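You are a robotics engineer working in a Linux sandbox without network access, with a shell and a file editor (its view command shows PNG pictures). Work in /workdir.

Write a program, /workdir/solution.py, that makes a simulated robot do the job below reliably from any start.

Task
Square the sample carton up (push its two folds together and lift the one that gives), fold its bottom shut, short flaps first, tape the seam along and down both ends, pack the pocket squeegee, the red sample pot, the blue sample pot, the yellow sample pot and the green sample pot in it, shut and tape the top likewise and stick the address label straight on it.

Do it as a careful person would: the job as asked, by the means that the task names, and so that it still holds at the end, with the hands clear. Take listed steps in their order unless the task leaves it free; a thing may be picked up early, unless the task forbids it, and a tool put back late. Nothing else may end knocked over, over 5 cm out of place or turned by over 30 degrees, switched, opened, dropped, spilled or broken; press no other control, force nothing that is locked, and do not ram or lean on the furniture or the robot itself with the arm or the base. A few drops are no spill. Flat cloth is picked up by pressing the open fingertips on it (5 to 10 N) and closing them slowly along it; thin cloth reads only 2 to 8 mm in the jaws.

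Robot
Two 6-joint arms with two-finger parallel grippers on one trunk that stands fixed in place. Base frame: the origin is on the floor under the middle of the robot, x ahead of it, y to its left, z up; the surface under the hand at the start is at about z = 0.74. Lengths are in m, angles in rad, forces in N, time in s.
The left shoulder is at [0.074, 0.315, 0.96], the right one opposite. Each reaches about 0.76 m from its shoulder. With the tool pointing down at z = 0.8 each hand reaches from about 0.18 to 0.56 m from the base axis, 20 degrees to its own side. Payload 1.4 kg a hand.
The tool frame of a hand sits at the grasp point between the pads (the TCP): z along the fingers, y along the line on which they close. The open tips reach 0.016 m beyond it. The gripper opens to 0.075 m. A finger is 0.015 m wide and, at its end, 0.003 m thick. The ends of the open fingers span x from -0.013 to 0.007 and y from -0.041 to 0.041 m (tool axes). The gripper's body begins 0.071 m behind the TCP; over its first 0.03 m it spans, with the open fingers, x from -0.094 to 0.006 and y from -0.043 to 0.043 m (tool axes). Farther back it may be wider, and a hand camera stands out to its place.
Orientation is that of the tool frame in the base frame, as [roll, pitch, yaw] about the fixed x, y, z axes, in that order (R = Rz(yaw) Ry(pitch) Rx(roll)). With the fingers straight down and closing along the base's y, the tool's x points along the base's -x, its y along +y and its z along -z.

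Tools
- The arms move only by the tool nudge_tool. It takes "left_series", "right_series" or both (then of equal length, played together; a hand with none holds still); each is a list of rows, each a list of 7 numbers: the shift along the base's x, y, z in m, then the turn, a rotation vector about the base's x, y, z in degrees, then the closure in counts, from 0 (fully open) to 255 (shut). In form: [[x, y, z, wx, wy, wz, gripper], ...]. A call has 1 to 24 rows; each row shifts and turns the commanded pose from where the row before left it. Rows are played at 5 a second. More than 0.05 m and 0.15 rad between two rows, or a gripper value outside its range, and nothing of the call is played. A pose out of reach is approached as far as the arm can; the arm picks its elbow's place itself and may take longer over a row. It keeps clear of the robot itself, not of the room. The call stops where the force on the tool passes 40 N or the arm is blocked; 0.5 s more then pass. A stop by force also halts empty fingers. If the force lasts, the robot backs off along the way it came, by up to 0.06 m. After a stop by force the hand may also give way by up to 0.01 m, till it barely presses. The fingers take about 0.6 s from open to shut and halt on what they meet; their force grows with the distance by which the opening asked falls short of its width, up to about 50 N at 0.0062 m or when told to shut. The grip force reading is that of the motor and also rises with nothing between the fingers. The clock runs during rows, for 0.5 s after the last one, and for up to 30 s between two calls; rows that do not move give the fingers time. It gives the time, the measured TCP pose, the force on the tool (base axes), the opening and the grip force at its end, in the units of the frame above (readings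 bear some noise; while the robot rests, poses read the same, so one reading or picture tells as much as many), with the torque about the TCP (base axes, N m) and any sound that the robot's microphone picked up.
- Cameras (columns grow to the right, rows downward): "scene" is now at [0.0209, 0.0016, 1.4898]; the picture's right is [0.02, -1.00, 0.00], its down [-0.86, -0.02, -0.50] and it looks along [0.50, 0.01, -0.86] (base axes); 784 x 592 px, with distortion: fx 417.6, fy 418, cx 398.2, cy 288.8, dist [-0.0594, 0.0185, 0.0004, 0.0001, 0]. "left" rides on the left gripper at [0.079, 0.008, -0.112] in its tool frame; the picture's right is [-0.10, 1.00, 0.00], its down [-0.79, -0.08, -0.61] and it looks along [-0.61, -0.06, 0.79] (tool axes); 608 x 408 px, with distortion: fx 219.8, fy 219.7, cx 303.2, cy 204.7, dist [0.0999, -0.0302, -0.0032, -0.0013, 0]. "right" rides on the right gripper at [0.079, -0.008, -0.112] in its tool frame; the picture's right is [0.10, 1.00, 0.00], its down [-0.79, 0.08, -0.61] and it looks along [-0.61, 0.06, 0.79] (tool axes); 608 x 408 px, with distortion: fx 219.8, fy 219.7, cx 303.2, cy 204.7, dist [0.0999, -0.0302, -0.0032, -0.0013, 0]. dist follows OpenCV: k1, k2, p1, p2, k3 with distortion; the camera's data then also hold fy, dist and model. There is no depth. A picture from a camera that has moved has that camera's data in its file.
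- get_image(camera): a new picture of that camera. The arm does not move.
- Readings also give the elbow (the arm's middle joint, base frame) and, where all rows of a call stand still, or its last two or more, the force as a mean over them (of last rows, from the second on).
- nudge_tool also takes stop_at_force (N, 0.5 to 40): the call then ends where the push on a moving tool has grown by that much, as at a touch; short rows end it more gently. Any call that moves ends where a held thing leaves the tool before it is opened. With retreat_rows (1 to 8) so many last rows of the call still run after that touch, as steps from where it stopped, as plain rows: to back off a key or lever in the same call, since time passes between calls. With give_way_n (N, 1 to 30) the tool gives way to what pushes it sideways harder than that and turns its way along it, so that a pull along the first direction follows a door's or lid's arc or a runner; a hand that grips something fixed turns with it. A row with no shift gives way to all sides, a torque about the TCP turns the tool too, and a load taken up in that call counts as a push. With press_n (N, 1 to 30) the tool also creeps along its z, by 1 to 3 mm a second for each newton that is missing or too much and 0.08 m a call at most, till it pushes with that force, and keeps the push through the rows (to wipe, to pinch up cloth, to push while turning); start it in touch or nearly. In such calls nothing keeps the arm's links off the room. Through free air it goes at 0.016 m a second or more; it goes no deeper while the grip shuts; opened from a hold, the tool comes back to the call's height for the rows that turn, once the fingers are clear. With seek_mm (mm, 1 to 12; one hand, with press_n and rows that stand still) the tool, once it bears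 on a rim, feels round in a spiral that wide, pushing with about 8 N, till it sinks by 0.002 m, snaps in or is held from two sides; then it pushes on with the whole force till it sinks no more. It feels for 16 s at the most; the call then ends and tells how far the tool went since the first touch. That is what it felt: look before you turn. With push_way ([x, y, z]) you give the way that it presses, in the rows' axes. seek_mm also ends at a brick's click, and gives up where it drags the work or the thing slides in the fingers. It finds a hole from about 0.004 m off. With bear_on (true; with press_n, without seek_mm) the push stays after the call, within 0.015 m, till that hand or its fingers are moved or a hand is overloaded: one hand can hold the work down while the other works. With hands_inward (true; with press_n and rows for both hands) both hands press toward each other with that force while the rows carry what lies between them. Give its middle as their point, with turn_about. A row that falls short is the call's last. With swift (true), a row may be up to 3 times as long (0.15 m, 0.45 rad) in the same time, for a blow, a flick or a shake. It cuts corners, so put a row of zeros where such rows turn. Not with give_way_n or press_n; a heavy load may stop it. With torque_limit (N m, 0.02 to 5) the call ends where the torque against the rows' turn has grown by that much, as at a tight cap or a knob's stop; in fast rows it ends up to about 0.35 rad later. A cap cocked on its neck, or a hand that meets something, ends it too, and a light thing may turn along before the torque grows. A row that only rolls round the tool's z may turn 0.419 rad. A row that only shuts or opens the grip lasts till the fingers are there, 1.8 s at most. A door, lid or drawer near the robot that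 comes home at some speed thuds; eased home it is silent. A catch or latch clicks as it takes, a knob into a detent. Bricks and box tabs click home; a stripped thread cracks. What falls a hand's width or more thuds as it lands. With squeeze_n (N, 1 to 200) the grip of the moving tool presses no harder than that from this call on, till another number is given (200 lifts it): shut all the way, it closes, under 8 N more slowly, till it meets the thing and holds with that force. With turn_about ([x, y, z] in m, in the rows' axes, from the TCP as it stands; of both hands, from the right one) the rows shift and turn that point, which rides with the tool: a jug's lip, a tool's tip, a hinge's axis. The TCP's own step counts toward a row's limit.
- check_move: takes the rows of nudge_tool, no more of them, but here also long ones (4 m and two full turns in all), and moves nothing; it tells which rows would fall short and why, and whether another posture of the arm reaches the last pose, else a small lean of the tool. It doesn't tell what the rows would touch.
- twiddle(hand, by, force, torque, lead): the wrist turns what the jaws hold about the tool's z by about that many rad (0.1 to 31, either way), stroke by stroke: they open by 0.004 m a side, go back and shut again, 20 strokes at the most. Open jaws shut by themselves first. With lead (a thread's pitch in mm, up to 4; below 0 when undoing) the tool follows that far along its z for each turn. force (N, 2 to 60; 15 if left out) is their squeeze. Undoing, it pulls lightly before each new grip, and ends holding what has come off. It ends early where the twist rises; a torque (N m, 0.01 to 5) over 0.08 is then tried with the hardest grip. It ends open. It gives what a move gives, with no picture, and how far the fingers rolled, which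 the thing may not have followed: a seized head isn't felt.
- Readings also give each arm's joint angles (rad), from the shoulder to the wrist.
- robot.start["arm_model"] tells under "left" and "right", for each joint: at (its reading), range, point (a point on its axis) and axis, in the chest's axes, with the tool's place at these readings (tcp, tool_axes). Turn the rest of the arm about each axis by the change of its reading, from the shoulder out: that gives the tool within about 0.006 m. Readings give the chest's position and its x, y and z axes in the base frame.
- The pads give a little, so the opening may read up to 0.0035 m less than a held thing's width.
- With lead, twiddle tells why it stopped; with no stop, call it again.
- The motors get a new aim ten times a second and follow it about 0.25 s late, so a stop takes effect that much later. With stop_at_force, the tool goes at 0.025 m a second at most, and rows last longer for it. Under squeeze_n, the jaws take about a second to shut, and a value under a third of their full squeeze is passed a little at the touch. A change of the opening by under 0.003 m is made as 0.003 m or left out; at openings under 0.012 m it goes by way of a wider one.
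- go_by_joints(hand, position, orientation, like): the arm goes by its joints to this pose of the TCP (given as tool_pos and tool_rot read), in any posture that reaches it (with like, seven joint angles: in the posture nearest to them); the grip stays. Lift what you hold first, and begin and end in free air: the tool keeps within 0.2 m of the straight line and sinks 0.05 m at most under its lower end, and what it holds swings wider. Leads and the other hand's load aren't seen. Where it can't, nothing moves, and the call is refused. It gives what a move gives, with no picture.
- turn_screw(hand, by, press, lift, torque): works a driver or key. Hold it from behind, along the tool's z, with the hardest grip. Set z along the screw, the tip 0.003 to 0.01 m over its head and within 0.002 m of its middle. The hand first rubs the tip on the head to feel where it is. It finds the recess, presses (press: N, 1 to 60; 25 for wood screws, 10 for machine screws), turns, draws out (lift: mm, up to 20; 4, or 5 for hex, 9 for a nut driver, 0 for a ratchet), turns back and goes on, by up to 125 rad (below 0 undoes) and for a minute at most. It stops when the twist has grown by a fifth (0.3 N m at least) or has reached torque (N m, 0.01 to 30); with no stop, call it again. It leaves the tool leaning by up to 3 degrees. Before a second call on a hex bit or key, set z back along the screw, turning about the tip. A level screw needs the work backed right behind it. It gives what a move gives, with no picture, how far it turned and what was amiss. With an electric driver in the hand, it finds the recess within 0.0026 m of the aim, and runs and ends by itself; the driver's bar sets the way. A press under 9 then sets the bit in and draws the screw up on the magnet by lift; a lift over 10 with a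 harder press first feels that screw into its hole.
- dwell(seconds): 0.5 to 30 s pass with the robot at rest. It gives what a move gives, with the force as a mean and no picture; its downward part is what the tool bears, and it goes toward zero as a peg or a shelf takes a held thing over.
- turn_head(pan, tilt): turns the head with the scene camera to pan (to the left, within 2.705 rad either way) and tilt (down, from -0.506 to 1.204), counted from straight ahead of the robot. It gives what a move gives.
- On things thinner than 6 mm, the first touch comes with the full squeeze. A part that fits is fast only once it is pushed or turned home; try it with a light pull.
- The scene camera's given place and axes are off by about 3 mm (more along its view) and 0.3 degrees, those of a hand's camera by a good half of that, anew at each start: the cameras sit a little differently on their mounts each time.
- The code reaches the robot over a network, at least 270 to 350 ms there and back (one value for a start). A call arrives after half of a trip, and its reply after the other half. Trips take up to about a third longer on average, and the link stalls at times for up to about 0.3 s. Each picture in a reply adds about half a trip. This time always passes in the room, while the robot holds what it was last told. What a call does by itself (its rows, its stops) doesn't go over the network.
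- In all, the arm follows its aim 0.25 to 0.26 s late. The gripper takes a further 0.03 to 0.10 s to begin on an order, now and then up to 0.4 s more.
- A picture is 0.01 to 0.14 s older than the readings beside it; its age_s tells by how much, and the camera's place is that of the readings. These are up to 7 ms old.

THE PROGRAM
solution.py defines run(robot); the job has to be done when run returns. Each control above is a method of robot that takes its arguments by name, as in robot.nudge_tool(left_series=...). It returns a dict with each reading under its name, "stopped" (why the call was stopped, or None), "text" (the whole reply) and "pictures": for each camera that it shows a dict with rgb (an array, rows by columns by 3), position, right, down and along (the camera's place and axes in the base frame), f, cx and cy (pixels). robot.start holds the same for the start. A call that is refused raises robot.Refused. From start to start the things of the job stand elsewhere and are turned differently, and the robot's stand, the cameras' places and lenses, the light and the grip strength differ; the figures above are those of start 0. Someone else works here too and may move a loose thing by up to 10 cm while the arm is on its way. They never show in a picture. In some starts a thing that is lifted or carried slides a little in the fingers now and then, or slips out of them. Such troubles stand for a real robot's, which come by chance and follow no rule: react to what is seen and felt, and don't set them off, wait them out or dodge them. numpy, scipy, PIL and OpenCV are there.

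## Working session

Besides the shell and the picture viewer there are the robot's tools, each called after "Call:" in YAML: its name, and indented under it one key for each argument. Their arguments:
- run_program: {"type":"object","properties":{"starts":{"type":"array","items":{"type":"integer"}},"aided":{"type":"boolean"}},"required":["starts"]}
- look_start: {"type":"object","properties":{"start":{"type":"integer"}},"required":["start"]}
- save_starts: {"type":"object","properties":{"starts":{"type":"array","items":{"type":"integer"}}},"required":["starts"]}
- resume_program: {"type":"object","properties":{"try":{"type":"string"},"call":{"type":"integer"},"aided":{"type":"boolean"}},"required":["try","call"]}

Start 0 reads:
time_s: 0.0
left_tool_pos: [0.2754, 0.5767, 0.9562]
left_tool_rot: [3.13, -0.002, -3.138]
left_force: [0.6, 0.4, 0.5]
left_moment: [0.04, 0.0, -0.01]
left_gripper_width: 0.075
left_finger_force: 0.1
left_joint angles: [-0.813, 0.412, 0.0, 1.421, 1.302, 1.581, -0.81]
left_elbow: [0.1459, 0.391, 1.202]
right_tool_pos: [0.3188, -0.0934, 0.956]
right_tool_rot: [3.128, -0.005, -3.138]
right_force: [0.1, 0.7, 0.5]
right_moment: [0.0, -0.02, 0.02]
right_gripper_width: 0.075
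right_finger_force: 0.0
right_joint angles: [0.592, 0.361, 0.0, 1.492, 1.283, 1.555, 0.59]
right_elbow: [0.1539, -0.237, 1.2071]
chest position: [-0.0001, 0.0, 0.9599]
chest axes: [[1.0, 0.0004, 0.0], [-0.0004, 1.0, 0.0], [0.0, 0.0, 1.0]]
head pan, tilt: [0.024, 1.044]
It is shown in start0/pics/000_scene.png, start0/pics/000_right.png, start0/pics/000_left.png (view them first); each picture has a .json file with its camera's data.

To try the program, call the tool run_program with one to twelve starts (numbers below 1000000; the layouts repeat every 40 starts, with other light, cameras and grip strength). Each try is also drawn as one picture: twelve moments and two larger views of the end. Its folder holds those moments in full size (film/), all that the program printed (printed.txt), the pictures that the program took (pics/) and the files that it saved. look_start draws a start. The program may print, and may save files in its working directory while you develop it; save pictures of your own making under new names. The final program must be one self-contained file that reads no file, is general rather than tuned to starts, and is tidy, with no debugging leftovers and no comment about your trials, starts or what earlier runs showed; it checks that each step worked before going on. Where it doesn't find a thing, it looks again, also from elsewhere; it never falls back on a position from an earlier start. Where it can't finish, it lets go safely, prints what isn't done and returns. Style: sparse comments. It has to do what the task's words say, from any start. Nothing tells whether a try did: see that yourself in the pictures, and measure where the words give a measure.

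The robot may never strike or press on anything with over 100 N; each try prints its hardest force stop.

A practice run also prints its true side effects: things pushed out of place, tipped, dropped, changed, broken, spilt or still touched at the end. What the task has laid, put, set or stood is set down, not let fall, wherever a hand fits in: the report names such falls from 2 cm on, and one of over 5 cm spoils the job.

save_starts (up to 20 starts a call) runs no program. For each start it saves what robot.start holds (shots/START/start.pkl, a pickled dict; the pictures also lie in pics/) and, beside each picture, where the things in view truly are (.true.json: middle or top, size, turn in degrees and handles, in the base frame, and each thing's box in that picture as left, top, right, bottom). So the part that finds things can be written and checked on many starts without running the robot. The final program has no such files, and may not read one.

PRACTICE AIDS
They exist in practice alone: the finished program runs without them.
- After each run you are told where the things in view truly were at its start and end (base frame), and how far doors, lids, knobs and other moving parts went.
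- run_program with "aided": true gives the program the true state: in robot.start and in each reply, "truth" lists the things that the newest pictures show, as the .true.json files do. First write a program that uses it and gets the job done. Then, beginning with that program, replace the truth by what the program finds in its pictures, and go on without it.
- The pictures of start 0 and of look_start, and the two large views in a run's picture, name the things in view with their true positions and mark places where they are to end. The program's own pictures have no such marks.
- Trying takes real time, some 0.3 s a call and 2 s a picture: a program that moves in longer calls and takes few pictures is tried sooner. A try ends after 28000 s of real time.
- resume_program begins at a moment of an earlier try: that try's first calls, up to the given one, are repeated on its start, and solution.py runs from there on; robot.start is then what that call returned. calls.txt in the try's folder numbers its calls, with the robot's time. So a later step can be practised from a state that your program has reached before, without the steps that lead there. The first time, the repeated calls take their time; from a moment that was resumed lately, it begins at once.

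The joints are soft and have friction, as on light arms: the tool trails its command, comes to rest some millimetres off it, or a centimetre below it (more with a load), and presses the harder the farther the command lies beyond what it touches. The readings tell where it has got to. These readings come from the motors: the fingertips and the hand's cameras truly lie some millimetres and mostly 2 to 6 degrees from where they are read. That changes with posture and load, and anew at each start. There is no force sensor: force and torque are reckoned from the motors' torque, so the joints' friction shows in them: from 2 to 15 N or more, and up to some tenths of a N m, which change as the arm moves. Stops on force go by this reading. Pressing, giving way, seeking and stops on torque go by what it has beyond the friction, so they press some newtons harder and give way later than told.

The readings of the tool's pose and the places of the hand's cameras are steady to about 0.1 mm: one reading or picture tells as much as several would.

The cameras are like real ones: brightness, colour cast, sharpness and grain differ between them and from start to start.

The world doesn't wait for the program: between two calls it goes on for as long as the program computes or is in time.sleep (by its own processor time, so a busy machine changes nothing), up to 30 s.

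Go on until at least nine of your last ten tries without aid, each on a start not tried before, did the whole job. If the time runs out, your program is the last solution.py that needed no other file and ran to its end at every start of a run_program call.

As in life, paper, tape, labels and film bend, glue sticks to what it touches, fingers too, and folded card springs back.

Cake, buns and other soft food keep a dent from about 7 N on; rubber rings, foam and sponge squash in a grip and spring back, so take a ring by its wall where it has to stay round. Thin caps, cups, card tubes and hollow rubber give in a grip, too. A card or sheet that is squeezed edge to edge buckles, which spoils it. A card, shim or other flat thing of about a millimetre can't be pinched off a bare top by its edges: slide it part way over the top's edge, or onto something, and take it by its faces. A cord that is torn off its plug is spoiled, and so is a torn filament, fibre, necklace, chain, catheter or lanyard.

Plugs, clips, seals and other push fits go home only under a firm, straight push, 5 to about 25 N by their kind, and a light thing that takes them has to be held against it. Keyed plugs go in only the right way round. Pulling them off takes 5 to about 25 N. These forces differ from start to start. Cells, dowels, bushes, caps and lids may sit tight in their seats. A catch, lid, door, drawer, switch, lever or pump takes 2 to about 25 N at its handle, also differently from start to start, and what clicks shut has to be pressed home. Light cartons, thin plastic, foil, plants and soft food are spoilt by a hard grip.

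```bash
cd /workdir; ls -laR . | head -60; cat start0/pics/*.json; nproc; free -g; python3 -V; pip list 2>/dev/null | head -50
```

```text
.:
total 16
drwxr-xr-x  4 agent agent 4096 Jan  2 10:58 .
drwxr-xr-x 22 root  root  4096 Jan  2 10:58 ..
drwxr-xr-x  2 agent agent 4096 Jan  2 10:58 pics
drwxr-xr-x  3 agent agent 4096 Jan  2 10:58 start0

./pics:
total 8
drwxr-xr-x 2 agent agent 4096 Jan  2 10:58 .
drwxr-xr-x 4 agent agent 4096 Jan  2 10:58 ..

./start0:
total 12
drwxr-xr-x 3 agent agent 4096 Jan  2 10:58 .
drwxr-xr-x 4 agent agent 4096 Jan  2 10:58 ..
drwxr-xr-x 2 agent agent 4096 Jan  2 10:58 pics

./start0/pics:
total 1248
drwxr-xr-x 2 agent agent   4096 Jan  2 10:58 .
drwxr-xr-x 3 agent agent   4096 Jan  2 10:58 ..
-rw-r--r-- 1 agent agent    275 Jan  1  1970 000_left.json
-rw-r--r-- 1 agent agent 334834 Jan  1  1970 000_left.png
-rw-r--r-- 1 agent agent    279 Jan  1  1970 000_right.json
-rw-r--r-- 1 agent agent 346158 Jan  1  1970 000_right.png
-rw-r--r-- 1 agent agent    275 Jan  1  1970 000_scene.json
-rw-r--r-- 1 agent agent 570233 Jan  1  1970 000_scene.png
{"position": [0.1955, 0.5818, 1.069], "right": [0.0927, 0.9956, 0.012], "down": [0.7891, -0.0808, 0.609], "along": [0.6072, -0.047, -0.7931], "f": 219.8, "cx": 303.2, "cy": 204.7, "fy": 219.7, "dist": [0.0999, -0.0302, -0.0032, -0.0013, 0], "model": "radial", "age_s": 0.023}{"position": [0.2406, -0.1037, 1.0686], "right": [-0.1017, 0.9947, 0.0154], "down": [0.7899, 0.0713, 0.6091], "along": [0.6048, 0.0742, -0.7929], "f": 219.8, "cx": 303.2, "cy": 204.7, "fy": 219.7, "dist": [0.0999, -0.0302, -0.0032, -0.0013, 0], "model": "radial", "age_s": 0.027}{"position": [0.0209, 0.0016, 1.4898], "right": [0.024, -0.9997, 0.0], "down": [-0.8639, -0.0207, -0.5033], "along": [0.5031, 0.0121, -0.8641], "f": 417.6, "cx":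 398.2, "cy": 288.8, "fy": 418.0, "dist": [-0.0594, 0.0185, 0.0004, 0.0001, 0], "model": "radial", "age_s": 0.029}2
               total        used        free      shared  buff/cache   available
Mem:               3           0           3           0           0           3
Swap:              0           0           0
Python 3.13.15
```

View /workdir/start0/pics/000_scene.png

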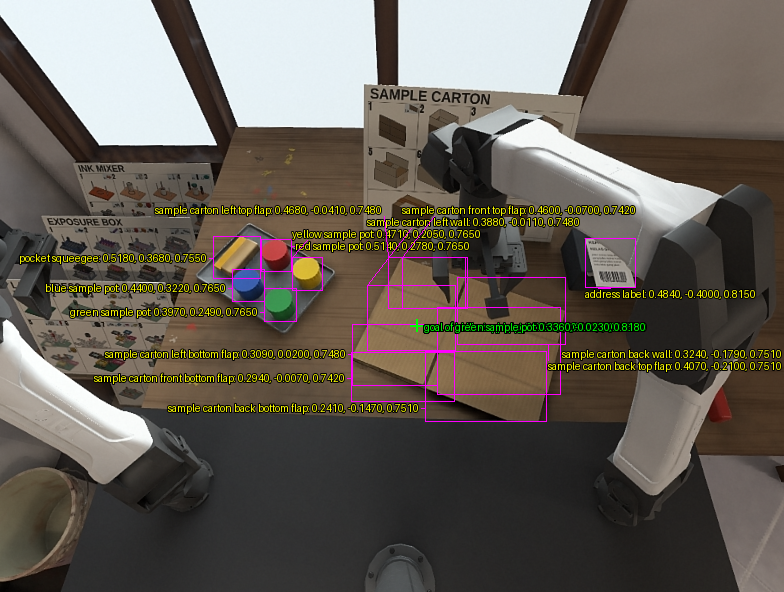

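View /workdir/start0/pics/000_right.png

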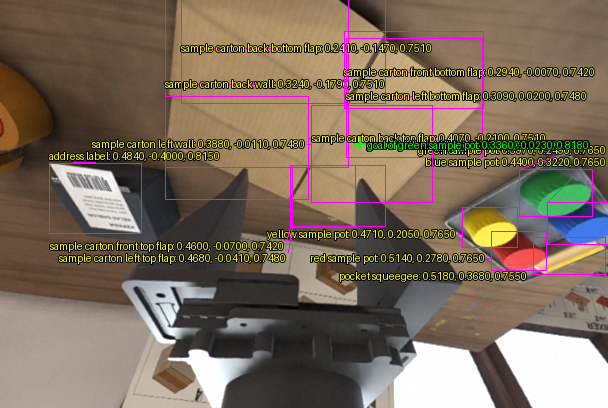

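View /workdir/start0/pics/000_left.png

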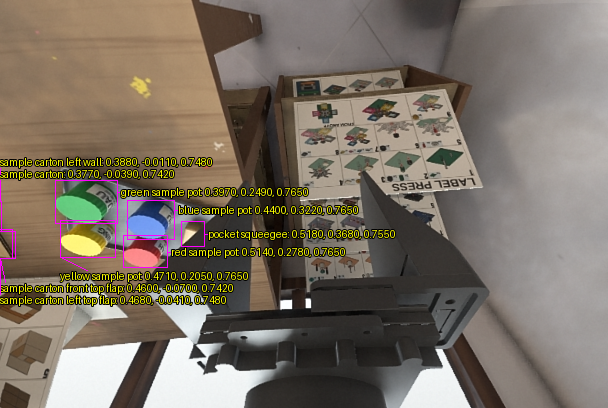

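Call:
save_starts:
  starts: [0,1,2,3,4,5,6,7,8,9,10,11,12,13,14,15,16,17,18,19]

```text
shots/0: start.pkl, pics/000_scene.true.json, pics/000_right.true.json, pics/000_left.true.json
shots/1: start.pkl, pics/000_scene.true.json, pics/000_right.true.json, pics/000_left.true.json
shots/2: start.pkl, pics/000_scene.true.json, pics/000_right.true.json, pics/000_left.true.json
shots/3: start.pkl, pics/000_scene.true.json, pics/000_right.true.json, pics/000_left.true.json
shots/4: start.pkl, pics/000_scene.true.json, pics/000_right.true.json, pics/000_left.true.json
shots/5: start.pkl, pics/000_scene.true.json, pics/000_right.true.json, pics/000_left.true.json
shots/6: start.pkl, pics/000_scene.true.json, pics/000_right.true.json, pics/000_left.true.json
shots/7: start.pkl, pics/000_scene.true.json, pics/000_right.true.json, pics/000_left.true.json
shots/8: start.pkl, pics/000_scene.true.json, pics/000_right.true.json, pics/000_left.true.json
shots/9: start.pkl, pics/000_scene.true.json, pics/000_right.true.json, pics/000_left.true.json
shots/10: start.pkl, pics/000_scene.true.json, pics/000_right.true.json, pics/000_left.true.json
shots/11: start.pkl, pics/000_scene.true.json, pics/000_right.true.json, pics/000_left.true.json
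shots/12: start.pkl, pics/000_scene.true.json, pics/000_right.true.json, pics/000_left.true.json
shots/13: start.pkl, pics/000_scene.true.json, pics/000_right.true.json, pics/000_left.true.json
shots/14: start.pkl, pics/000_scene.true.json, pics/000_right.true.json, pics/000_left.true.json
shots/15: start.pkl, pics/000_scene.true.json, pics/000_right.true.json, pics/000_left.true.json
shots/16: start.pkl, pics/000_scene.true.json, pics/000_right.true.json, pics/000_left.true.json
shots/17: start.pkl, pics/000_scene.true.json, pics/000_right.true.json, pics/000_left.true.json
shots/18: start.pkl, pics/000_scene.true.json, pics/000_right.true.json, pics/000_left.true.json
shots/19: start.pkl, pics/000_scene.true.json, pics/000_right.true.json, pics/000_left.true.json
```

Call:
look_start:
  start: 1

```text
time_s: 0.0
left_tool_pos: [0.3397, 0.3588, 0.9562]
left_tool_rot: [3.138, -0.002, 3.138]
left_force: [0.1, -0.1, -0.3]
left_moment: [0.03, -0.04, 0.0]
left_gripper_width: 0.075
left_finger_force: 0.0
left_joint angles: [-0.178, 0.222, 0.0, 1.674, 1.248, 1.574, -0.182]
left_elbow: [0.1369, 0.314, 1.218]
right_tool_pos: [0.3139, -0.3617, 0.9816]
right_tool_rot: [-3.128, -0.004, 3.139]
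right_force: [0.9, 0.6, -0.6]
right_moment: [-0.01, -0.02, 0.01]
right_gripper_width: 0.075
right_finger_force: 0.2
right_joint angles: [-0.197, 0.122, 0.0, 1.689, 1.33, 1.585, -0.192]
right_elbow: [0.1109, -0.3102, 1.2222]
chest position: [-0.0001, -0.0002, 0.9602]
chest axes: [[1.0, 0.0004, 0.0], [-0.0004, 1.0, 0.0], [0.0, 0.0, 1.0]]
head pan, tilt: [0.304, 1.15]
pictures: runs/002_start1/pics/000_scene.png, runs/002_start1/pics/000_right.png, runs/002_start1/pics/000_left.png
```

```bash
cd /workdir; python3 - <<'E'
import pickle, json
d=pickle.load(open('shots/0/start.pkl','rb'))
for k,v in d.items():
    if k=='pictures':
        for c,p in v.items(): print(c,{a:(b if a!='rgb' else b.shape) for a,b in p.items()})
    else: print(k,':',v)
E
cat shots/0/pics/000_scene.true.json; echo;  cat shots/0/pics/000_right.true.json; ls shots/0/pics; python3 -m pip list 2>/dev/null; python3 -c "import cv2,scipy,numpy;print(cv2.__version__,scipy.__version__,numpy.__version__)"; python3 -c "import matplotlib"; python3 -c "import mujoco"; which gcc g++
```

```text
stopped : None
text : time_s: 0.0
left_tool_pos: [0.2754, 0.5767, 0.9562]
left_tool_rot: [3.13, -0.002, -3.138]
left_force: [0.6, 0.4, 0.5]
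left_moment: [0.04, 0.0, -0.01]
left_gripper_width: 0.075
left_finger_force: 0.1
left_joint angles: [-0.813, 0.412, 0.0, 1.421, 1.302, 1.581, -0.81]
left_elbow: [0.1459, 0.391, 1.202]
right_tool_pos: [0.3188, -0.0934, 0.956]
right_tool_rot: [3.128, -0.005, -3.138]
right_force: [0.1, 0.7, 0.5]
right_moment: [0.0, -0.02, 0.02]
right_gripper_width: 0.075
right_finger_force: 0.0
right_joint angles: [0.592, 0.361, 0.0, 1.492, 1.283, 1.555, 0.59]
right_elbow: [0.1539, -0.237, 1.2071]
chest position: [-0.0001, 0.0, 0.9599]
chest axes: [[1.0, 0.0004, 0.0], [-0.0004, 1.0, 0.0], [0.0, 0.0, 1.0]]
head pan, tilt: [0.024, 1.044]
time_s : 0.0
left_tool_pos : [0.2754, 0.5767, 0.9562]
left_tool_rot : [3.13, -0.002, -3.138]
left_force : [0.6, 0.4, 0.5]
left_moment : [0.04, 0.0, -0.01]
left_gripper_width : 0.075
left_finger_force : 0.1
left_joint angles : [-0.813, 0.412, 0.0, 1.421, 1.302, 1.581, -0.81]
left_elbow : [0.1459, 0.391, 1.202]
right_tool_pos : [0.3188, -0.0934, 0.956]
right_tool_rot : [3.128, -0.005, -3.138]
right_force : [0.1, 0.7, 0.5]
right_moment : [0.0, -0.02, 0.02]
right_gripper_width : 0.075
right_finger_force : 0.0
right_joint angles : [0.592, 0.361, 0.0, 1.492, 1.283, 1.555, 0.59]
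right_elbow : [0.1539, -0.237, 1.2071]
chest position : [-0.0001, 0.0, 0.9599]
chest axes : [[1.0, 0.0004, 0.0], [-0.0004, 1.0, 0.0], [0.0, 0.0, 1.0]]
head pan, tilt : [0.024, 1.044]
scene {'position': array([0.0209, 0.0016, 1.4898]), 'right': array([ 0.024 , -0.9997,  0.    ]), 'down': array([-0.8639, -0.0207, -0.5033]), 'along': array([ 0.5031,  0.0121, -0.8641]), 'f': 417.6, 'cx': 398.2, 'cy': 288.8, 'fy': 418.0, 'dist': array([-0.0594,  0.0185,  0.0004,  0.0001,  0.    ]), 'model': 'radial', 'age_s': 0.029, 'rgb': (592, 784, 3)}
right {'position': array([ 0.2406, -0.1037,  1.0686]), 'right': array([-0.1017,  0.9947,  0.0154]), 'down': array([0.7899, 0.0713, 0.6091]), 'along': array([ 0.6048,  0.0742, -0.7929]), 'f': 219.8, 'cx': 303.2, 'cy': 204.7, 'fy': 219.7, 'dist': array([ 0.0999, -0.0302, -0.0032, -0.0013,  0.    ]), 'model': 'radial', 'age_s': 0.027, 'rgb': (408, 608, 3)}
left {'position': array([0.1955, 0.5818, 1.069 ]), 'right': array([0.0927, 0.9956, 0.012 ]), 'down': array([ 0.7891, -0.0808,  0.609 ]), 'along': array([ 0.6072, -0.047 , -0.7931]), 'f': 219.8, 'cx': 303.2, 'cy': 204.7, 'fy': 219.7, 'dist': array([ 0.0999, -0.0302, -0.0032, -0.0013,  0.    ]), 'model': 'radial', 'age_s': 0.023, 'rgb': (408, 608, 3)}
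arm_model : {'left': {'at': [-0.81315, 0.41172, 0.0, 1.4214, 1.30114, 1.58092, -0.81001], 'range': [[-2.58309, 3.01942], [-1.53589, 2.05949], [0.0, 0.0], [0.03491, 3.05433], [-1.53589, 1.53589], [0.03491, 3.10669], [-2.05949, 2.05949]], 'point': [[0.06, 0.3, -0.0409], [0.0738, 0.3145, 0.0], [0.0738, 0.3145, 0.0], [0.1464, 0.3913, 0.2419], [0.3197, 0.5745, 0.2364], [0.3472, 0.6036, 0.1627], [0.3199, 0.5753, 0.1271]], 'axis': [[0.0, 0.0, -1.0], [-0.7265, 0.6872, 0.0], [0.0, 0.0, 0.0], [-0.7265, 0.6872, 0.0], [-0.7265, 0.6872, 0.0], [0.6872, 0.7265, 0.0073], [0.0023, -0.0123, 0.9999]], 'slides': [False, False, False, False, False, False, False], 'tcp': [0.2756, 0.5768, -0.0038], 'tool_axes': [[-1.0, -0.0033, 0.0022], [-0.0033, 0.9999, 0.0123], [-0.0023, 0.0123, -0.9999]]}, 'right': {'at': [0.59184, 0.36198, 0.0, 1.49208, 1.28334, 1.55596, 0.58922], 'range': [[-2.58309, 3.01942], [-1.53589, 2.05949], [0.0, 0.0], [0.03491, 3.05433], [-1.53589, 1.53589], [0.03491, 3.10669], [-2.05949, 2.05949]], 'point': [[0.06, -0.3, -0.0409], [0.0766, -0.2888, 0.0], [0.0766, -0.2888, 0.0], [0.1542, -0.2367, 0.2469], [0.3633, -0.0961, 0.236], [0.3964, -0.0739, 0.1622], [0.3634, -0.0954, 0.1268]], 'axis': [[0.0, 0.0, 1.0], [-0.5578, 0.83, 0.0], [0.0, 0.0, 0.0], [-0.5578, 0.83, 0.0], [-0.5578, 0.83, 0.0], [-0.8299, -0.5578, -0.0043], [-0.0047, 0.0148, -0.9999]], 'slides': [False, False, False, False, False, False, False], 'tcp': [0.3188, -0.0936, -0.004], 'tool_axes': [[-1.0, -0.0027, 0.0047], [-0.0026, 0.9999, 0.0148], [-0.0047, 0.0148, -0.9999]]}}
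{"time_s": 0.0, "things": [{"name": "sample carton", "centre": [0.377, -0.039, 0.742], "size": [0.21, 0.101, 0.004], "yaw": -111.0, "tilt": 0, "foot_top_z": [0.74, 0.743]}, {"name": "pocket squeegee", "centre": [0.518, 0.368, 0.755], "size": [0.09, 0.054, 0.022], "yaw": 152.0, "tilt": 0, "foot_top_z": [0.744, 0.766], "box": [213, 236, 260, 278]}, {"name": "sample carton inside", "top": [0.336, -0.023, 0.818], "size": [0.198, 0.138], "yaw": -111.0}, {"name": "red sample pot", "centre": [0.514, 0.278, 0.765], "size": [0.054, 0.054, 0.042], "yaw": 137.0, "tilt": 0, "foot_top_z": [0.744, 0.786], "box": [261, 239, 291, 271]}, {"name": "blue sample pot", "centre": [0.44, 0.322, 0.765], "size": [0.054, 0.054, 0.042], "yaw": 146.0, "tilt": 0, "foot_top_z": [0.744, 0.786], "box": [232, 269, 264, 301]}, {"name": "yellow sample pot", "centre": [0.471, 0.205, 0.765], "size": [0.054, 0.054, 0.042], "yaw": 155.0, "tilt": 0, "foot_top_z": [0.744, 0.786], "box": [292, 257, 322, 290]}, {"name": "green sample pot", "centre": [0.397, 0.249, 0.765], "size": [0.054, 0.054, 0.042], "yaw": 164.0, "tilt": 0, "foot_top_z": [0.744, 0.786], "box": [264, 288, 296, 321]}, {"name": "address label", "centre": [0.484, -0.4, 0.815], "size": [0.076, 0.114, 0.0], "yaw": -90.0, "tilt": 0, "foot_top_z": [0.814, 0.816], "box": [585, 238, 635, 287]}, {"name": "sample carton back wall", "centre": [0.324, -0.179, 0.751], "moves": "turns", "axis": [-0.93, 0.36, 0.0], "pivot": [0.287, -0.277, 0.749], "now": 178.0, "shut_open": [90.0, 0.0], "box": [437, 307, 560, 394]}, {"name": "sample carton back bottom flap", "centre": [0.241, -0.147, 0.751], "handles": [[0.201, -0.168, 0.751]], "moves": "turns", "axis": [-0.36, -0.93, 0.0], "pivot": [0.277, -0.161, 0.751], "now": 0.0, "shut_open": [90.0, 0.0], "box": [425, 351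, 546, 421]}, {"name": "sample carton left wall", "centre": [0.388, -0.011, 0.748], "moves": "turns", "axis": [-0.93, 0.36, 0.0], "pivot": [0.361, -0.081, 0.749], "now": 2.0, "shut_open": [90.0, 0.0], "box": [367, 285, 455, 350]}, {"name": "sample carton front bottom flap", "centre": [0.294, -0.007, 0.742], "handles": [[0.279, 0.035, 0.742]], "moves": "turns", "axis": [0.36, 0.93, 0.0], "pivot": [0.33, -0.021, 0.742], "now": 0.0, "shut_open": [90.0, 0.0], "box": [351, 352, 454, 401]}, {"name": "sample carton left bottom flap", "centre": [0.309, 0.02, 0.748], "handles": [[0.272, 0.008, 0.749]], "moves": "turns", "axis": [-0.36, -0.93, 0.03], "pivot": [0.344, 0.006, 0.748], "now": 0.0, "shut_open": [90.0, 0.0], "box": [352, 324, 437, 385]}, {"name": "sample carton back top flap", "centre": [0.407, -0.21, 0.751], "handles": [[0.435, -0.221, 0.751]], "moves": "turns", "axis": [0.36, 0.93, 0.0], "pivot": [0.371, -0.197, 0.751], "now": 0.0, "shut_open": [90.0, 0.0], "box": [457, 277, 565, 344]}, {"name": "sample carton front top flap", "centre": [0.46, -0.07, 0.742], "handles": [[0.488, -0.081, 0.742]], "moves": "turns", "axis": [-0.36, -0.93, 0.0], "pivot": [0.425, -0.057, 0.742], "now": 0.0, "shut_open": [90.0, 0.0], "box": [402, 257, 467, 308]}, {"name": "sample carton left top flap", "centre": [0.468, -0.041, 0.748], "handles": [[0.495, -0.051, 0.748]], "moves": "turns", "axis": [0.36, 0.93, -0.03], "pivot": [0.432, -0.027, 0.748], "now": 0.0, "shut_open": [90.0, 0.0], "box": [388, 257, 465, 308]}]}
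{"time_s": 0.0, "things": [{"name": "sample carton", "centre": [0.377, -0.039, 0.742], "size": [0.21, 0.101, 0.004], "yaw": -111.0, "tilt": 0, "foot_top_z": [0.74, 0.743]}, {"name": "pocket squeegee", "centre": [0.518, 0.368, 0.755], "size": [0.09, 0.054, 0.022], "yaw": 152.0, "tilt": 0, "foot_top_z": [0.744, 0.766], "box": [533, 237, 605, 274]}, {"name": "sample carton inside", "top": [0.336, -0.023, 0.818], "size": [0.198, 0.138], "yaw": -111.0}, {"name": "red sample pot", "centre": [0.514, 0.278, 0.765], "size": [0.054, 0.054, 0.042], "yaw": 137.0, "tilt": 0, "foot_top_z": [0.744, 0.786], "box": [491, 231, 546, 270]}, {"name": "blue sample pot", "centre": [0.44, 0.322, 0.765], "size": [0.054, 0.054, 0.042], "yaw": 146.0, "tilt": 0, "foot_top_z": [0.744, 0.786], "box": [547, 202, 616, 244]}, {"name": "yellow sample pot", "centre": [0.471, 0.205, 0.765], "size": [0.054, 0.054, 0.042], "yaw": 155.0, "tilt": 0, "foot_top_z": [0.744, 0.786], "box": [462, 207, 517, 247]}, {"name": "green sample pot", "centre": [0.397, 0.249, 0.765], "size": [0.054, 0.054, 0.042], "yaw": 164.0, "tilt": 0, "foot_top_z": [0.744, 0.786], "box": [519, 169, 592, 216]}, {"name": "address label", "centre": [0.484, -0.4, 0.815], "size": [0.076, 0.114, 0.0], "yaw": -90.0, "tilt": 0, "foot_top_z": [0.814, 0.816], "box": [49, 163, 141, 233]}, {"name": "sample carton back wall", "centre": [0.324, -0.179, 0.751], "moves": "turns", "axis": [-0.93, 0.36, 0.0], "pivot": [0.287, -0.277, 0.749], "now": 178.0, "shut_open": [90.0, 0.0], "box": [165, -3, 348, 167]}, {"name": "sample carton back bottom flap", "centre": [0.241, -0.147, 0.751], "handles": [[0.201, -0.168, 0.751]], "moves": "turns", "axis": [-0.36, -0.93, 0.0], "pivot": [0.277, -0.161, 0.751], "now": 0.0, "shut_open": [90.0, 0.0], "box": [181, -11,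 385, 103]}, {"name": "sample carton left wall", "centre": [0.388, -0.011, 0.748], "moves": "turns", "axis": [-0.93, 0.36, 0.0], "pivot": [0.361, -0.081, 0.749], "now": 2.0, "shut_open": [90.0, 0.0], "box": [311, 105, 432, 202]}, {"name": "sample carton front bottom flap", "centre": [0.294, -0.007, 0.742], "handles": [[0.279, 0.035, 0.742]], "moves": "turns", "axis": [0.36, 0.93, 0.0], "pivot": [0.33, -0.021, 0.742], "now": 0.0, "shut_open": [90.0, 0.0], "box": [344, 31, 483, 108]}, {"name": "sample carton left bottom flap", "centre": [0.309, 0.02, 0.748], "handles": [[0.272, 0.008, 0.749]], "moves": "turns", "axis": [-0.36, -0.93, 0.03], "pivot": [0.344, 0.006, 0.748], "now": 0.0, "shut_open": [90.0, 0.0], "box": [346, 38, 482, 157]}, {"name": "sample carton back top flap", "centre": [0.407, -0.21, 0.751], "handles": [[0.435, -0.221, 0.751]], "moves": "turns", "axis": [0.36, 0.93, 0.0], "pivot": [0.371, -0.197, 0.751], "now": 0.0, "shut_open": [90.0, 0.0], "box": [165, 96, 308, 199]}, {"name": "sample carton front top flap", "centre": [0.46, -0.07, 0.742], "handles": [[0.488, -0.081, 0.742]], "moves": "turns", "axis": [-0.36, -0.93, 0.0], "pivot": [0.425, -0.057, 0.742], "now": 0.0, "shut_open": [90.0, 0.0], "box": [290, 165, 355, 227]}, {"name": "sample carton left top flap", "centre": [0.468, -0.041, 0.748], "handles": [[0.495, -0.051, 0.748]], "moves": "turns", "axis": [0.36, 0.93, -0.03], "pivot": [0.432, -0.027, 0.748], "now": 0.0, "shut_open": [90.0, 0.0], "box": [292, 165, 385, 226]}]}000_left.json
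000_left.png
000_left.true.json
000_right.json
000_right.png
000_right.true.json
000_scene.json
000_scene.png
000_scene.true.json
4.12.0 1.16.1 2.3.5Traceback (most recent call last):
  File "<string>", line 1, in <module>
    import matplotlib
ModuleNotFoundError: No module named 'matplotlib'
which: no gcc in (/usr/local/sbin:/usr/local/bin:/usr/sbin:/usr/bin:/sbin:/bin)
which: no g++ in (/usr/local/sbin:/usr/local/bin:/usr/sbin:/usr/bin:/sbin:/bin)
```

View /workdir/runs/002_start1/pics/000_scene.png

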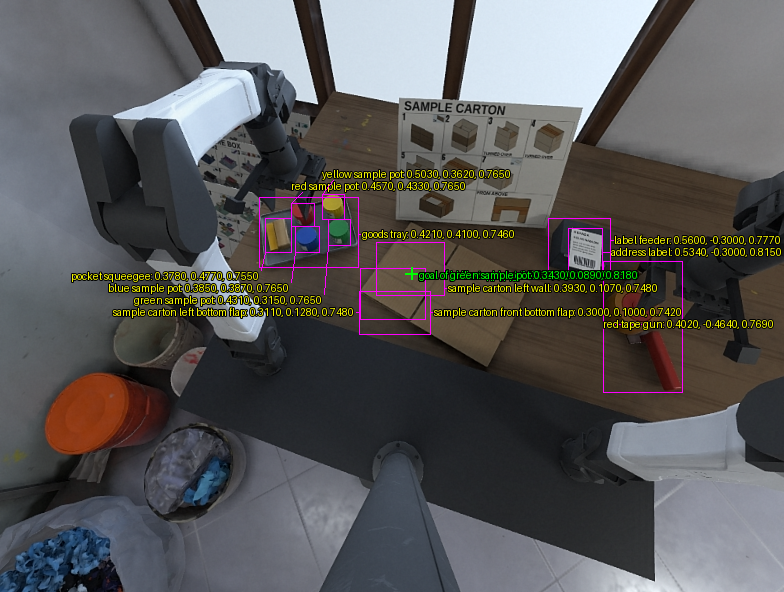

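```bash
cd /workdir; python3 - <<'E'
import json,glob
import cv2, numpy as np
for s in range(20):
    T={}
    for c in ['scene','left','right']:
        for t in json.load(open(f'shots/{s}/pics/000_{c}.true.json'))['things']:
            T[t['name']]=t
    print(s, sorted(T.keys()) if s==1 else '')
    for n in ['sample carton','sample carton inside','red tape gun','label feeder','address label','goods tray','pocket squeegee','red sample pot']:
        if n in T:
            t=T[n]; print('   ',n,{k:v for k,v in t.items() if k not in('name','box')})
    print([n for n in T if 'carton' not in n and 'pot' not in n])
ims=[cv2.resize(cv2.imread(f'shots/{s}/pics/000_scene.png'),None,fx=.6,fy=.6,interpolation=cv2.INTER_AREA) for s in range(20)]
cv2.imwrite('pics/m0.png',np.vstack([np.hstack(ims[i*4:i*4+4]) for i in range(3)]))
E
```

```text
0 
    sample carton {'centre': [0.377, -0.039, 0.742], 'size': [0.21, 0.101, 0.004], 'yaw': -111.0, 'tilt': 0, 'foot_top_z': [0.74, 0.743]}
    sample carton inside {'top': [0.336, -0.023, 0.818], 'size': [0.198, 0.138], 'yaw': -111.0}
    address label {'centre': [0.484, -0.4, 0.815], 'size': [0.076, 0.114, 0.0], 'yaw': -90.0, 'tilt': 0, 'foot_top_z': [0.814, 0.816]}
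    pocket squeegee {'centre': [0.518, 0.368, 0.755], 'size': [0.09, 0.054, 0.022], 'yaw': 152.0, 'tilt': 0, 'foot_top_z': [0.744, 0.766]}
    red sample pot {'centre': [0.514, 0.278, 0.765], 'size': [0.054, 0.054, 0.042], 'yaw': 137.0, 'tilt': 0, 'foot_top_z': [0.744, 0.786]}
['pocket squeegee', 'address label']
1 ['address label', 'blue sample pot', 'goods tray', 'green sample pot', 'label feeder', 'pocket squeegee', 'red sample pot', 'red tape gun', 'sample carton', 'sample carton front bottom flap', 'sample carton inside', 'sample carton left bottom flap', 'sample carton left wall', 'sample carton right top flap', 'sample carton right wall', 'yellow sample pot']
    sample carton {'centre': [0.386, 0.077, 0.742], 'size': [0.21, 0.101, 0.004], 'yaw': -105.0, 'tilt': 0, 'foot_top_z': [0.74, 0.743]}
    sample carton inside {'top': [0.343, 0.089, 0.818], 'size': [0.198, 0.138], 'yaw': -105.0}
    red tape gun {'centre': [0.402, -0.464, 0.769], 'size': [0.307, 0.125, 0.058], 'yaw': 22.0, 'tilt': 0, 'foot_top_z': [0.74, 0.798], 'handles': [[0.321, -0.515, 0.769]]}
    label feeder {'centre': [0.56, -0.3, 0.777], 'size': [0.12, 0.118, 0.075], 'yaw': -90.0, 'tilt': 0, 'foot_top_z': [0.74, 0.815]}
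    address label {'centre': [0.534, -0.3, 0.815], 'size': [0.076, 0.114, 0.0], 'yaw': -90.0, 'tilt': 0, 'foot_top_z': [0.814, 0.816]}
    goods tray {'centre': [0.421, 0.41, 0.746], 'size': [0.17, 0.25, 0.012], 'yaw': -147.0, 'tilt': 0, 'foot_top_z': [0.74, 0.752]}
    pocket squeegee {'centre': [0.378, 0.477, 0.755], 'size': [0.09, 0.054, 0.022], 'yaw': -144.0, 'tilt': 0, 'foot_top_z': [0.744, 0.766]}
    red sample pot {'centre': [0.457, 0.433, 0.765], 'size': [0.054, 0.054, 0.042], 'yaw': -159.0, 'tilt': 0, 'foot_top_z': [0.744, 0.786]}
['pocket squeegee', 'address label', 'goods tray', 'red tape gun', 'label feeder']
2 
    sample carton {'centre': [0.342, 0.01, 0.742], 'size': [0.21, 0.101, 0.004], 'yaw': -101.0, 'tilt': 0, 'foot_top_z': [0.74, 0.743]}
    sample carton inside {'top': [0.298, 0.019, 0.818], 'size': [0.198, 0.138], 'yaw': -101.0}
    red tape gun {'centre': [0.373, -0.499, 0.769], 'size': [0.307, 0.125, 0.058], 'yaw': 6.0, 'tilt': 0, 'foot_top_z': [0.74, 0.798], 'handles': [[0.281, -0.526, 0.769]]}
    label feeder {'centre': [0.472, -0.34, 0.777], 'size': [0.12, 0.118, 0.075], 'yaw': -94.0, 'tilt': 0, 'foot_top_z': [0.74, 0.815]}
    address label {'centre': [0.446, -0.339, 0.815], 'size': [0.076, 0.114, 0.0], 'yaw': -94.0, 'tilt': 0, 'foot_top_z': [0.814, 0.816]}
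    goods tray {'centre': [0.349, 0.33, 0.746], 'size': [0.17, 0.25, 0.012], 'yaw': 108.0, 'tilt': 0, 'foot_top_z': [0.74, 0.752]}
    pocket squeegee {'centre': [0.424, 0.354, 0.755], 'size': [0.09, 0.054, 0.022], 'yaw': 111.0, 'tilt': 0, 'foot_top_z': [0.744, 0.766]}
    red sample pot {'centre': [0.362, 0.289, 0.765], 'size': [0.054, 0.054, 0.042], 'yaw': 96.0, 'tilt': 0, 'foot_top_z': [0.744, 0.786]}
['pocket squeegee', 'address label', 'red tape gun', 'label feeder', 'goods tray']
3 
    sample carton {'centre': [0.448, -0.046, 0.742], 'size': [0.21, 0.101, 0.004], 'yaw': -96.0, 'tilt': 0, 'foot_top_z': [0.74, 0.743]}
    sample carton inside {'top': [0.403, -0.041, 0.818], 'size': [0.198, 0.138], 'yaw': -96.0}
    address label {'centre': [0.634, -0.4, 0.815], 'size': [0.076, 0.114, 0.0], 'yaw': -90.0, 'tilt': 0, 'foot_top_z': [0.814, 0.816]}
    pocket squeegee {'centre': [0.521, 0.208, 0.755], 'size': [0.09, 0.054, 0.022], 'yaw': 9.0, 'tilt': 0, 'foot_top_z': [0.744, 0.766]}
    red sample pot {'centre': [0.47, 0.282, 0.765], 'size': [0.054, 0.054, 0.042], 'yaw': -6.0, 'tilt': 0, 'foot_top_z': [0.744, 0.786]}
['pocket squeegee', 'address label']
4 
    sample carton {'centre': [0.406, -0.065, 0.742], 'size': [0.21, 0.101, 0.004], 'yaw': -123.0, 'tilt': 0, 'foot_top_z': [0.74, 0.743]}
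    sample carton inside {'top': [0.369, -0.041, 0.818], 'size': [0.198, 0.138], 'yaw': -123.0}
    address label {'centre': [0.534, -0.45, 0.815], 'size': [0.076, 0.114, 0.0], 'yaw': -90.0, 'tilt': 0, 'foot_top_z': [0.814, 0.816]}
    goods tray {'centre': [0.449, 0.215, 0.746], 'size': [0.17, 0.25, 0.012], 'yaw': 121.0, 'tilt': 0, 'foot_top_z': [0.74, 0.752]}
    pocket squeegee {'centre': [0.517, 0.255, 0.755], 'size': [0.09, 0.054, 0.022], 'yaw': 124.0, 'tilt': 0, 'foot_top_z': [0.744, 0.766]}
    red sample pot {'centre': [0.471, 0.178, 0.765], 'size': [0.054, 0.054, 0.042], 'yaw': 109.0, 'tilt': 0, 'foot_top_z': [0.744, 0.786]}
['pocket squeegee', 'address label', 'goods tray']
5 
    sample carton {'centre': [0.49, 0.011, 0.742], 'size': [0.21, 0.101, 0.004], 'yaw': -81.0, 'tilt': 0, 'foot_top_z': [0.74, 0.743]}
    sample carton inside {'top': [0.446, 0.004, 0.818], 'size': [0.198, 0.138], 'yaw': -81.0}
    address label {'centre': [0.602, -0.334, 0.815], 'size': [0.076, 0.114, 0.0], 'yaw': -89.0, 'tilt': 0, 'foot_top_z': [0.814, 0.816]}
    pocket squeegee {'centre': [0.65, 0.386, 0.755], 'size': [0.09, 0.054, 0.022], 'yaw': 128.0, 'tilt': 0, 'foot_top_z': [0.744, 0.766]}
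    red sample pot {'centre': [0.609, 0.306, 0.765], 'size': [0.054, 0.054, 0.042], 'yaw': 113.0, 'tilt': 0, 'foot_top_z': [0.744, 0.786]}
['pocket squeegee', 'address label']
6 
    sample carton {'centre': [0.452, -0.03, 0.742], 'size': [0.21, 0.101, 0.004], 'yaw': -65.0, 'tilt': 0, 'foot_top_z': [0.74, 0.743]}
    sample carton inside {'top': [0.412, -0.049, 0.818], 'size': [0.198, 0.138], 'yaw': -65.0}
    address label {'centre': [0.586, -0.378, 0.815], 'size': [0.076, 0.114, 0.0], 'yaw': -94.0, 'tilt': 0, 'foot_top_z': [0.814, 0.816]}
    pocket squeegee {'centre': [0.518, 0.208, 0.755], 'size': [0.09, 0.054, 0.022], 'yaw': 92.0, 'tilt': 0, 'foot_top_z': [0.744, 0.766]}
    red sample pot {'centre': [0.438, 0.167, 0.765], 'size': [0.054, 0.054, 0.042], 'yaw': 77.0, 'tilt': 0, 'foot_top_z': [0.744, 0.786]}
['pocket squeegee', 'address label']
7 
    sample carton {'centre': [0.489, 0.037, 0.742], 'size': [0.21, 0.101, 0.004], 'yaw': -79.0, 'tilt': 0, 'foot_top_z': [0.74, 0.743]}
    sample carton inside {'top': [0.445, 0.029, 0.818], 'size': [0.198, 0.138], 'yaw': -79.0}
    address label {'centre': [0.584, -0.3, 0.815], 'size': [0.076, 0.114, 0.0], 'yaw': -90.0, 'tilt': 0, 'foot_top_z': [0.814, 0.816]}
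    goods tray {'centre': [0.4, 0.341, 0.746], 'size': [0.17, 0.25, 0.012], 'yaw': 147.0, 'tilt': 0, 'foot_top_z': [0.74, 0.752]}
    pocket squeegee {'centre': [0.443, 0.408, 0.755], 'size': [0.09, 0.054, 0.022], 'yaw': 150.0, 'tilt': 0, 'foot_top_z': [0.744, 0.766]}
    red sample pot {'centre': [0.437, 0.318, 0.765], 'size': [0.054, 0.054, 0.042], 'yaw': 135.0, 'tilt': 0, 'foot_top_z': [0.744, 0.786]}
['pocket squeegee', 'address label', 'goods tray']
8 
    sample carton {'centre': [0.542, -0.137, 0.742], 'size': [0.21, 0.101, 0.004], 'yaw': -93.0, 'tilt': 0, 'foot_top_z': [0.74, 0.743]}
    sample carton inside {'top': [0.497, -0.134, 0.818], 'size': [0.198, 0.138], 'yaw': -93.0}
    address label {'centre': [0.684, -0.45, 0.815], 'size': [0.076, 0.114, 0.0], 'yaw': -90.0, 'tilt': 0, 'foot_top_z': [0.814, 0.816]}
    goods tray {'centre': [0.501, 0.186, 0.746], 'size': [0.17, 0.25, 0.012], 'yaw': 13.0, 'tilt': 0, 'foot_top_z': [0.74, 0.752]}
    pocket squeegee {'centre': [0.519, 0.109, 0.755], 'size': [0.09, 0.054, 0.022], 'yaw': 16.0, 'tilt': 0, 'foot_top_z': [0.744, 0.766]}
    red sample pot {'centre': [0.459, 0.176, 0.765], 'size': [0.054, 0.054, 0.042], 'yaw': 1.0, 'tilt': 0, 'foot_top_z': [0.744, 0.786]}
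['pocket squeegee', 'address label', 'goods tray']
9 
    sample carton {'centre': [0.478, -0.06, 0.742], 'size': [0.21, 0.101, 0.004], 'yaw': -109.0, 'tilt': 0, 'foot_top_z': [0.74, 0.743]}
    sample carton inside {'top': [0.436, -0.045, 0.818], 'size': [0.198, 0.138], 'yaw': -109.0}
    address label {'centre': [0.588, -0.367, 0.815], 'size': [0.076, 0.114, 0.0], 'yaw': -100.0, 'tilt': 0, 'foot_top_z': [0.814, 0.816]}
    pocket squeegee {'centre': [0.514, 0.322, 0.755], 'size': [0.09, 0.054, 0.022], 'yaw': -101.0, 'tilt': 0, 'foot_top_z': [0.744, 0.766]}
    red sample pot {'centre': [0.601, 0.344, 0.765], 'size': [0.054, 0.054, 0.042], 'yaw': -116.0, 'tilt': 0, 'foot_top_z': [0.744, 0.786]}
['pocket squeegee', 'address label']
10 
    sample carton {'centre': [0.452, 0.03, 0.742], 'size': [0.21, 0.101, 0.004], 'yaw': -93.0, 'tilt': 0, 'foot_top_z': [0.74, 0.743]}
    sample carton inside {'top': [0.408, 0.032, 0.818], 'size': [0.198, 0.138], 'yaw': -93.0}
    address label {'centre': [0.634, -0.35, 0.815], 'size': [0.076, 0.114, 0.0], 'yaw': -90.0, 'tilt': 0, 'foot_top_z': [0.814, 0.816]}
    pocket squeegee {'centre': [0.637, 0.424, 0.755], 'size': [0.09, 0.054, 0.022], 'yaw': 161.0, 'tilt': 0, 'foot_top_z': [0.744, 0.766]}
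    red sample pot {'centre': [0.647, 0.335, 0.765], 'size': [0.054, 0.054, 0.042], 'yaw': 146.0, 'tilt': 0, 'foot_top_z': [0.744, 0.786]}
['pocket squeegee', 'address label']
11 
    sample carton {'centre': [0.424, -0.067, 0.742], 'size': [0.21, 0.101, 0.004], 'yaw': -86.0, 'tilt': 0, 'foot_top_z': [0.74, 0.743]}
    sample carton inside {'top': [0.379, -0.07, 0.818], 'size': [0.198, 0.138], 'yaw': -86.0}
    address label {'centre': [0.524, -0.38, 0.815], 'size': [0.076, 0.114, 0.0], 'yaw': -88.0, 'tilt': 0, 'foot_top_z': [0.814, 0.816]}
    goods tray {'centre': [0.383, 0.296, 0.746], 'size': [0.17, 0.25, 0.012], 'yaw': -31.0, 'tilt': 0, 'foot_top_z': [0.74, 0.752]}
    pocket squeegee {'centre': [0.343, 0.228, 0.755], 'size': [0.09, 0.054, 0.022], 'yaw': -28.0, 'tilt': 0, 'foot_top_z': [0.744, 0.766]}
    red sample pot {'centre': [0.346, 0.318, 0.765], 'size': [0.054, 0.054, 0.042], 'yaw': -43.0, 'tilt': 0, 'foot_top_z': [0.744, 0.786]}
['pocket squeegee', 'address label', 'goods tray']
12 
    sample carton {'centre': [0.348, -0.027, 0.742], 'size': [0.21, 0.101, 0.004], 'yaw': -81.0, 'tilt': 0, 'foot_top_z': [0.74, 0.743]}
    sample carton inside {'top': [0.304, -0.034, 0.818], 'size': [0.198, 0.138], 'yaw': -81.0}
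    address label {'centre': [0.493, -0.398, 0.815], 'size': [0.076, 0.114, 0.0], 'yaw': -86.0, 'tilt': 0, 'foot_top_z': [0.814, 0.816]}
    pocket squeegee {'centre': [0.462, 0.339, 0.755], 'size': [0.09, 0.054, 0.022], 'yaw': -131.0, 'tilt': 0, 'foot_top_z': [0.744, 0.766]}
    red sample pot {'centre': [0.549, 0.315, 0.765], 'size': [0.054, 0.054, 0.042], 'yaw': -146.0, 'tilt': 0, 'foot_top_z': [0.744, 0.786]}
['pocket squeegee', 'address label']
13 
    sample carton inside {'top': [0.305, -0.09, 0.818], 'size': [0.198, 0.138], 'yaw': -91.0}
    address label {'centre': [0.43, -0.466, 0.815], 'size': [0.076, 0.114, 0.0], 'yaw': -110.0, 'tilt': 0, 'foot_top_z': [0.814, 0.816]}
    goods tray {'centre': [0.472, 0.203, 0.746], 'size': [0.17, 0.25, 0.012], 'yaw': -88.0, 'tilt': 0, 'foot_top_z': [0.74, 0.752]}
    pocket squeegee {'centre': [0.393, 0.201, 0.755], 'size': [0.09, 0.054, 0.022], 'yaw': -85.0, 'tilt': 0, 'foot_top_z': [0.744, 0.766]}
    red sample pot {'centre': [0.471, 0.246, 0.765], 'size': [0.054, 0.054, 0.042], 'yaw': -100.0, 'tilt': 0, 'foot_top_z': [0.744, 0.786]}
['pocket squeegee', 'address label', 'goods tray']
14 
    sample carton {'centre': [0.467, -0.148, 0.742], 'size': [0.21, 0.101, 0.004], 'yaw': -75.0, 'tilt': 0, 'foot_top_z': [0.74, 0.743]}
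    sample carton inside {'top': [0.424, -0.159, 0.818], 'size': [0.198, 0.138], 'yaw': -75.0}
    red tape gun {'centre': [0.478, -0.638, 0.769], 'size': [0.307, 0.125, 0.058], 'yaw': 7.0, 'tilt': 0, 'foot_top_z': [0.74, 0.798], 'handles': [[0.388, -0.668, 0.769]]}
    label feeder {'centre': [0.61, -0.478, 0.777], 'size': [0.12, 0.118, 0.075], 'yaw': -74.0, 'tilt': 0, 'foot_top_z': [0.74, 0.815]}
    address label {'centre': [0.585, -0.486, 0.815], 'size': [0.076, 0.114, 0.0], 'yaw': -74.0, 'tilt': 0, 'foot_top_z': [0.814, 0.816]}
    goods tray {'centre': [0.494, 0.178, 0.746], 'size': [0.17, 0.25, 0.012], 'yaw': -129.0, 'tilt': 0, 'foot_top_z': [0.74, 0.752]}
    pocket squeegee {'centre': [0.433, 0.227, 0.755], 'size': [0.09, 0.054, 0.022], 'yaw': -126.0, 'tilt': 0, 'foot_top_z': [0.744, 0.766]}
    red sample pot {'centre': [0.521, 0.212, 0.765], 'size': [0.054, 0.054, 0.042], 'yaw': -141.0, 'tilt': 0, 'foot_top_z': [0.744, 0.786]}
['pocket squeegee', 'address label', 'red tape gun', 'goods tray', 'label feeder']
15 
    sample carton {'centre': [0.43, -0.096, 0.742], 'size': [0.21, 0.101, 0.004], 'yaw': -76.0, 'tilt': 0, 'foot_top_z': [0.74, 0.743]}
    sample carton inside {'top': [0.387, -0.107, 0.818], 'size': [0.198, 0.138], 'yaw': -76.0}
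    address label {'centre': [0.498, -0.422, 0.815], 'size': [0.076, 0.114, 0.0], 'yaw': -93.0, 'tilt': 0, 'foot_top_z': [0.814, 0.816]}
    goods tray {'centre': [0.36, 0.177, 0.746], 'size': [0.17, 0.25, 0.012], 'yaw': 14.0, 'tilt': 0, 'foot_top_z': [0.74, 0.752]}
    pocket squeegee {'centre': [0.379, 0.1, 0.755], 'size': [0.09, 0.054, 0.022], 'yaw': 17.0, 'tilt': 0, 'foot_top_z': [0.744, 0.766]}
    red sample pot {'centre': [0.319, 0.166, 0.765], 'size': [0.054, 0.054, 0.042], 'yaw': 2.0, 'tilt': 0, 'foot_top_z': [0.744, 0.786]}
['pocket squeegee', 'address label', 'goods tray']
16 
    sample carton {'centre': [0.407, -0.03, 0.742], 'size': [0.21, 0.101, 0.004], 'yaw': -85.0, 'tilt': 0, 'foot_top_z': [0.74, 0.743]}
    sample carton inside {'top': [0.363, -0.034, 0.818], 'size': [0.198, 0.138], 'yaw': -85.0}
    address label {'centre': [0.483, -0.394, 0.815], 'size': [0.076, 0.114, 0.0], 'yaw': -91.0, 'tilt': 0, 'foot_top_z': [0.814, 0.816]}
    goods tray {'centre': [0.379, 0.243, 0.746], 'size': [0.17, 0.25, 0.012], 'yaw': 102.0, 'tilt': 0, 'foot_top_z': [0.74, 0.752]}
    pocket squeegee {'centre': [0.456, 0.258, 0.755], 'size': [0.09, 0.054, 0.022], 'yaw': 105.0, 'tilt': 0, 'foot_top_z': [0.744, 0.766]}
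    red sample pot {'centre': [0.387, 0.2, 0.765], 'size': [0.054, 0.054, 0.042], 'yaw': 90.0, 'tilt': 0, 'foot_top_z': [0.744, 0.786]}
['pocket squeegee', 'address label', 'goods tray']
17 
    sample carton {'centre': [0.484, 0.081, 0.742], 'size': [0.21, 0.101, 0.004], 'yaw': -108.0, 'tilt': 0, 'foot_top_z': [0.74, 0.743]}
    sample carton inside {'top': [0.441, 0.094, 0.818], 'size': [0.198, 0.138], 'yaw': -108.0}
    address label {'centre': [0.634, -0.3, 0.815], 'size': [0.076, 0.114, 0.0], 'yaw': -90.0, 'tilt': 0, 'foot_top_z': [0.814, 0.816]}
    pocket squeegee {'centre': [0.69, 0.421, 0.755], 'size': [0.09, 0.054, 0.022], 'yaw': 134.0, 'tilt': 0, 'foot_top_z': [0.744, 0.766]}
    red sample pot {'centre': [0.658, 0.337, 0.765], 'size': [0.054, 0.054, 0.042], 'yaw': 119.0, 'tilt': 0, 'foot_top_z': [0.744, 0.786]}
['pocket squeegee', 'address label']
18 
    sample carton {'centre': [0.478, -0.077, 0.742], 'size': [0.21, 0.101, 0.004], 'yaw': -103.0, 'tilt': 0, 'foot_top_z': [0.74, 0.743]}
    sample carton inside {'top': [0.435, -0.067, 0.818], 'size': [0.198, 0.138], 'yaw': -103.0}
    red tape gun {'centre': [0.486, -0.556, 0.769], 'size': [0.307, 0.125, 0.058], 'yaw': 6.0, 'tilt': 0, 'foot_top_z': [0.74, 0.798], 'handles': [[0.394, -0.583, 0.769]]}
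    label feeder {'centre': [0.605, -0.382, 0.777], 'size': [0.12, 0.118, 0.075], 'yaw': -92.0, 'tilt': 0, 'foot_top_z': [0.74, 0.815]}
    address label {'centre': [0.579, -0.381, 0.815], 'size': [0.076, 0.114, 0.0], 'yaw': -92.0, 'tilt': 0, 'foot_top_z': [0.814, 0.816]}
    pocket squeegee {'centre': [0.681, 0.255, 0.755], 'size': [0.09, 0.054, 0.022], 'yaw': 97.0, 'tilt': 0, 'foot_top_z': [0.744, 0.766]}
    red sample pot {'centre': [0.606, 0.206, 0.765], 'size': [0.054, 0.054, 0.042], 'yaw': 82.0, 'tilt': 0, 'foot_top_z': [0.744, 0.786]}
['pocket squeegee', 'address label', 'red tape gun', 'label feeder']
19 
    sample carton {'centre': [0.347, -0.058, 0.742], 'size': [0.21, 0.101, 0.004], 'yaw': -110.0, 'tilt': 0, 'foot_top_z': [0.74, 0.743]}
    sample carton inside {'top': [0.305, -0.043, 0.818], 'size': [0.198, 0.138], 'yaw': -110.0}
    address label {'centre': [0.484, -0.4, 0.815], 'size': [0.076, 0.114, 0.0], 'yaw': -90.0, 'tilt': 0, 'foot_top_z': [0.814, 0.816]}
    goods tray {'centre': [0.341, 0.231, 0.746], 'size': [0.17, 0.25, 0.012], 'yaw': 163.0, 'tilt': 0, 'foot_top_z': [0.74, 0.752]}
    pocket squeegee {'centre': [0.364, 0.306, 0.755], 'size': [0.09, 0.054, 0.022], 'yaw': 166.0, 'tilt': 0, 'foot_top_z': [0.744, 0.766]}
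    red sample pot {'centre': [0.382, 0.219, 0.765], 'size': [0.054, 0.054, 0.042], 'yaw': 151.0, 'tilt': 0, 'foot_top_z': [0.744, 0.786]}
['pocket squeegee', 'address label', 'goods tray']
```

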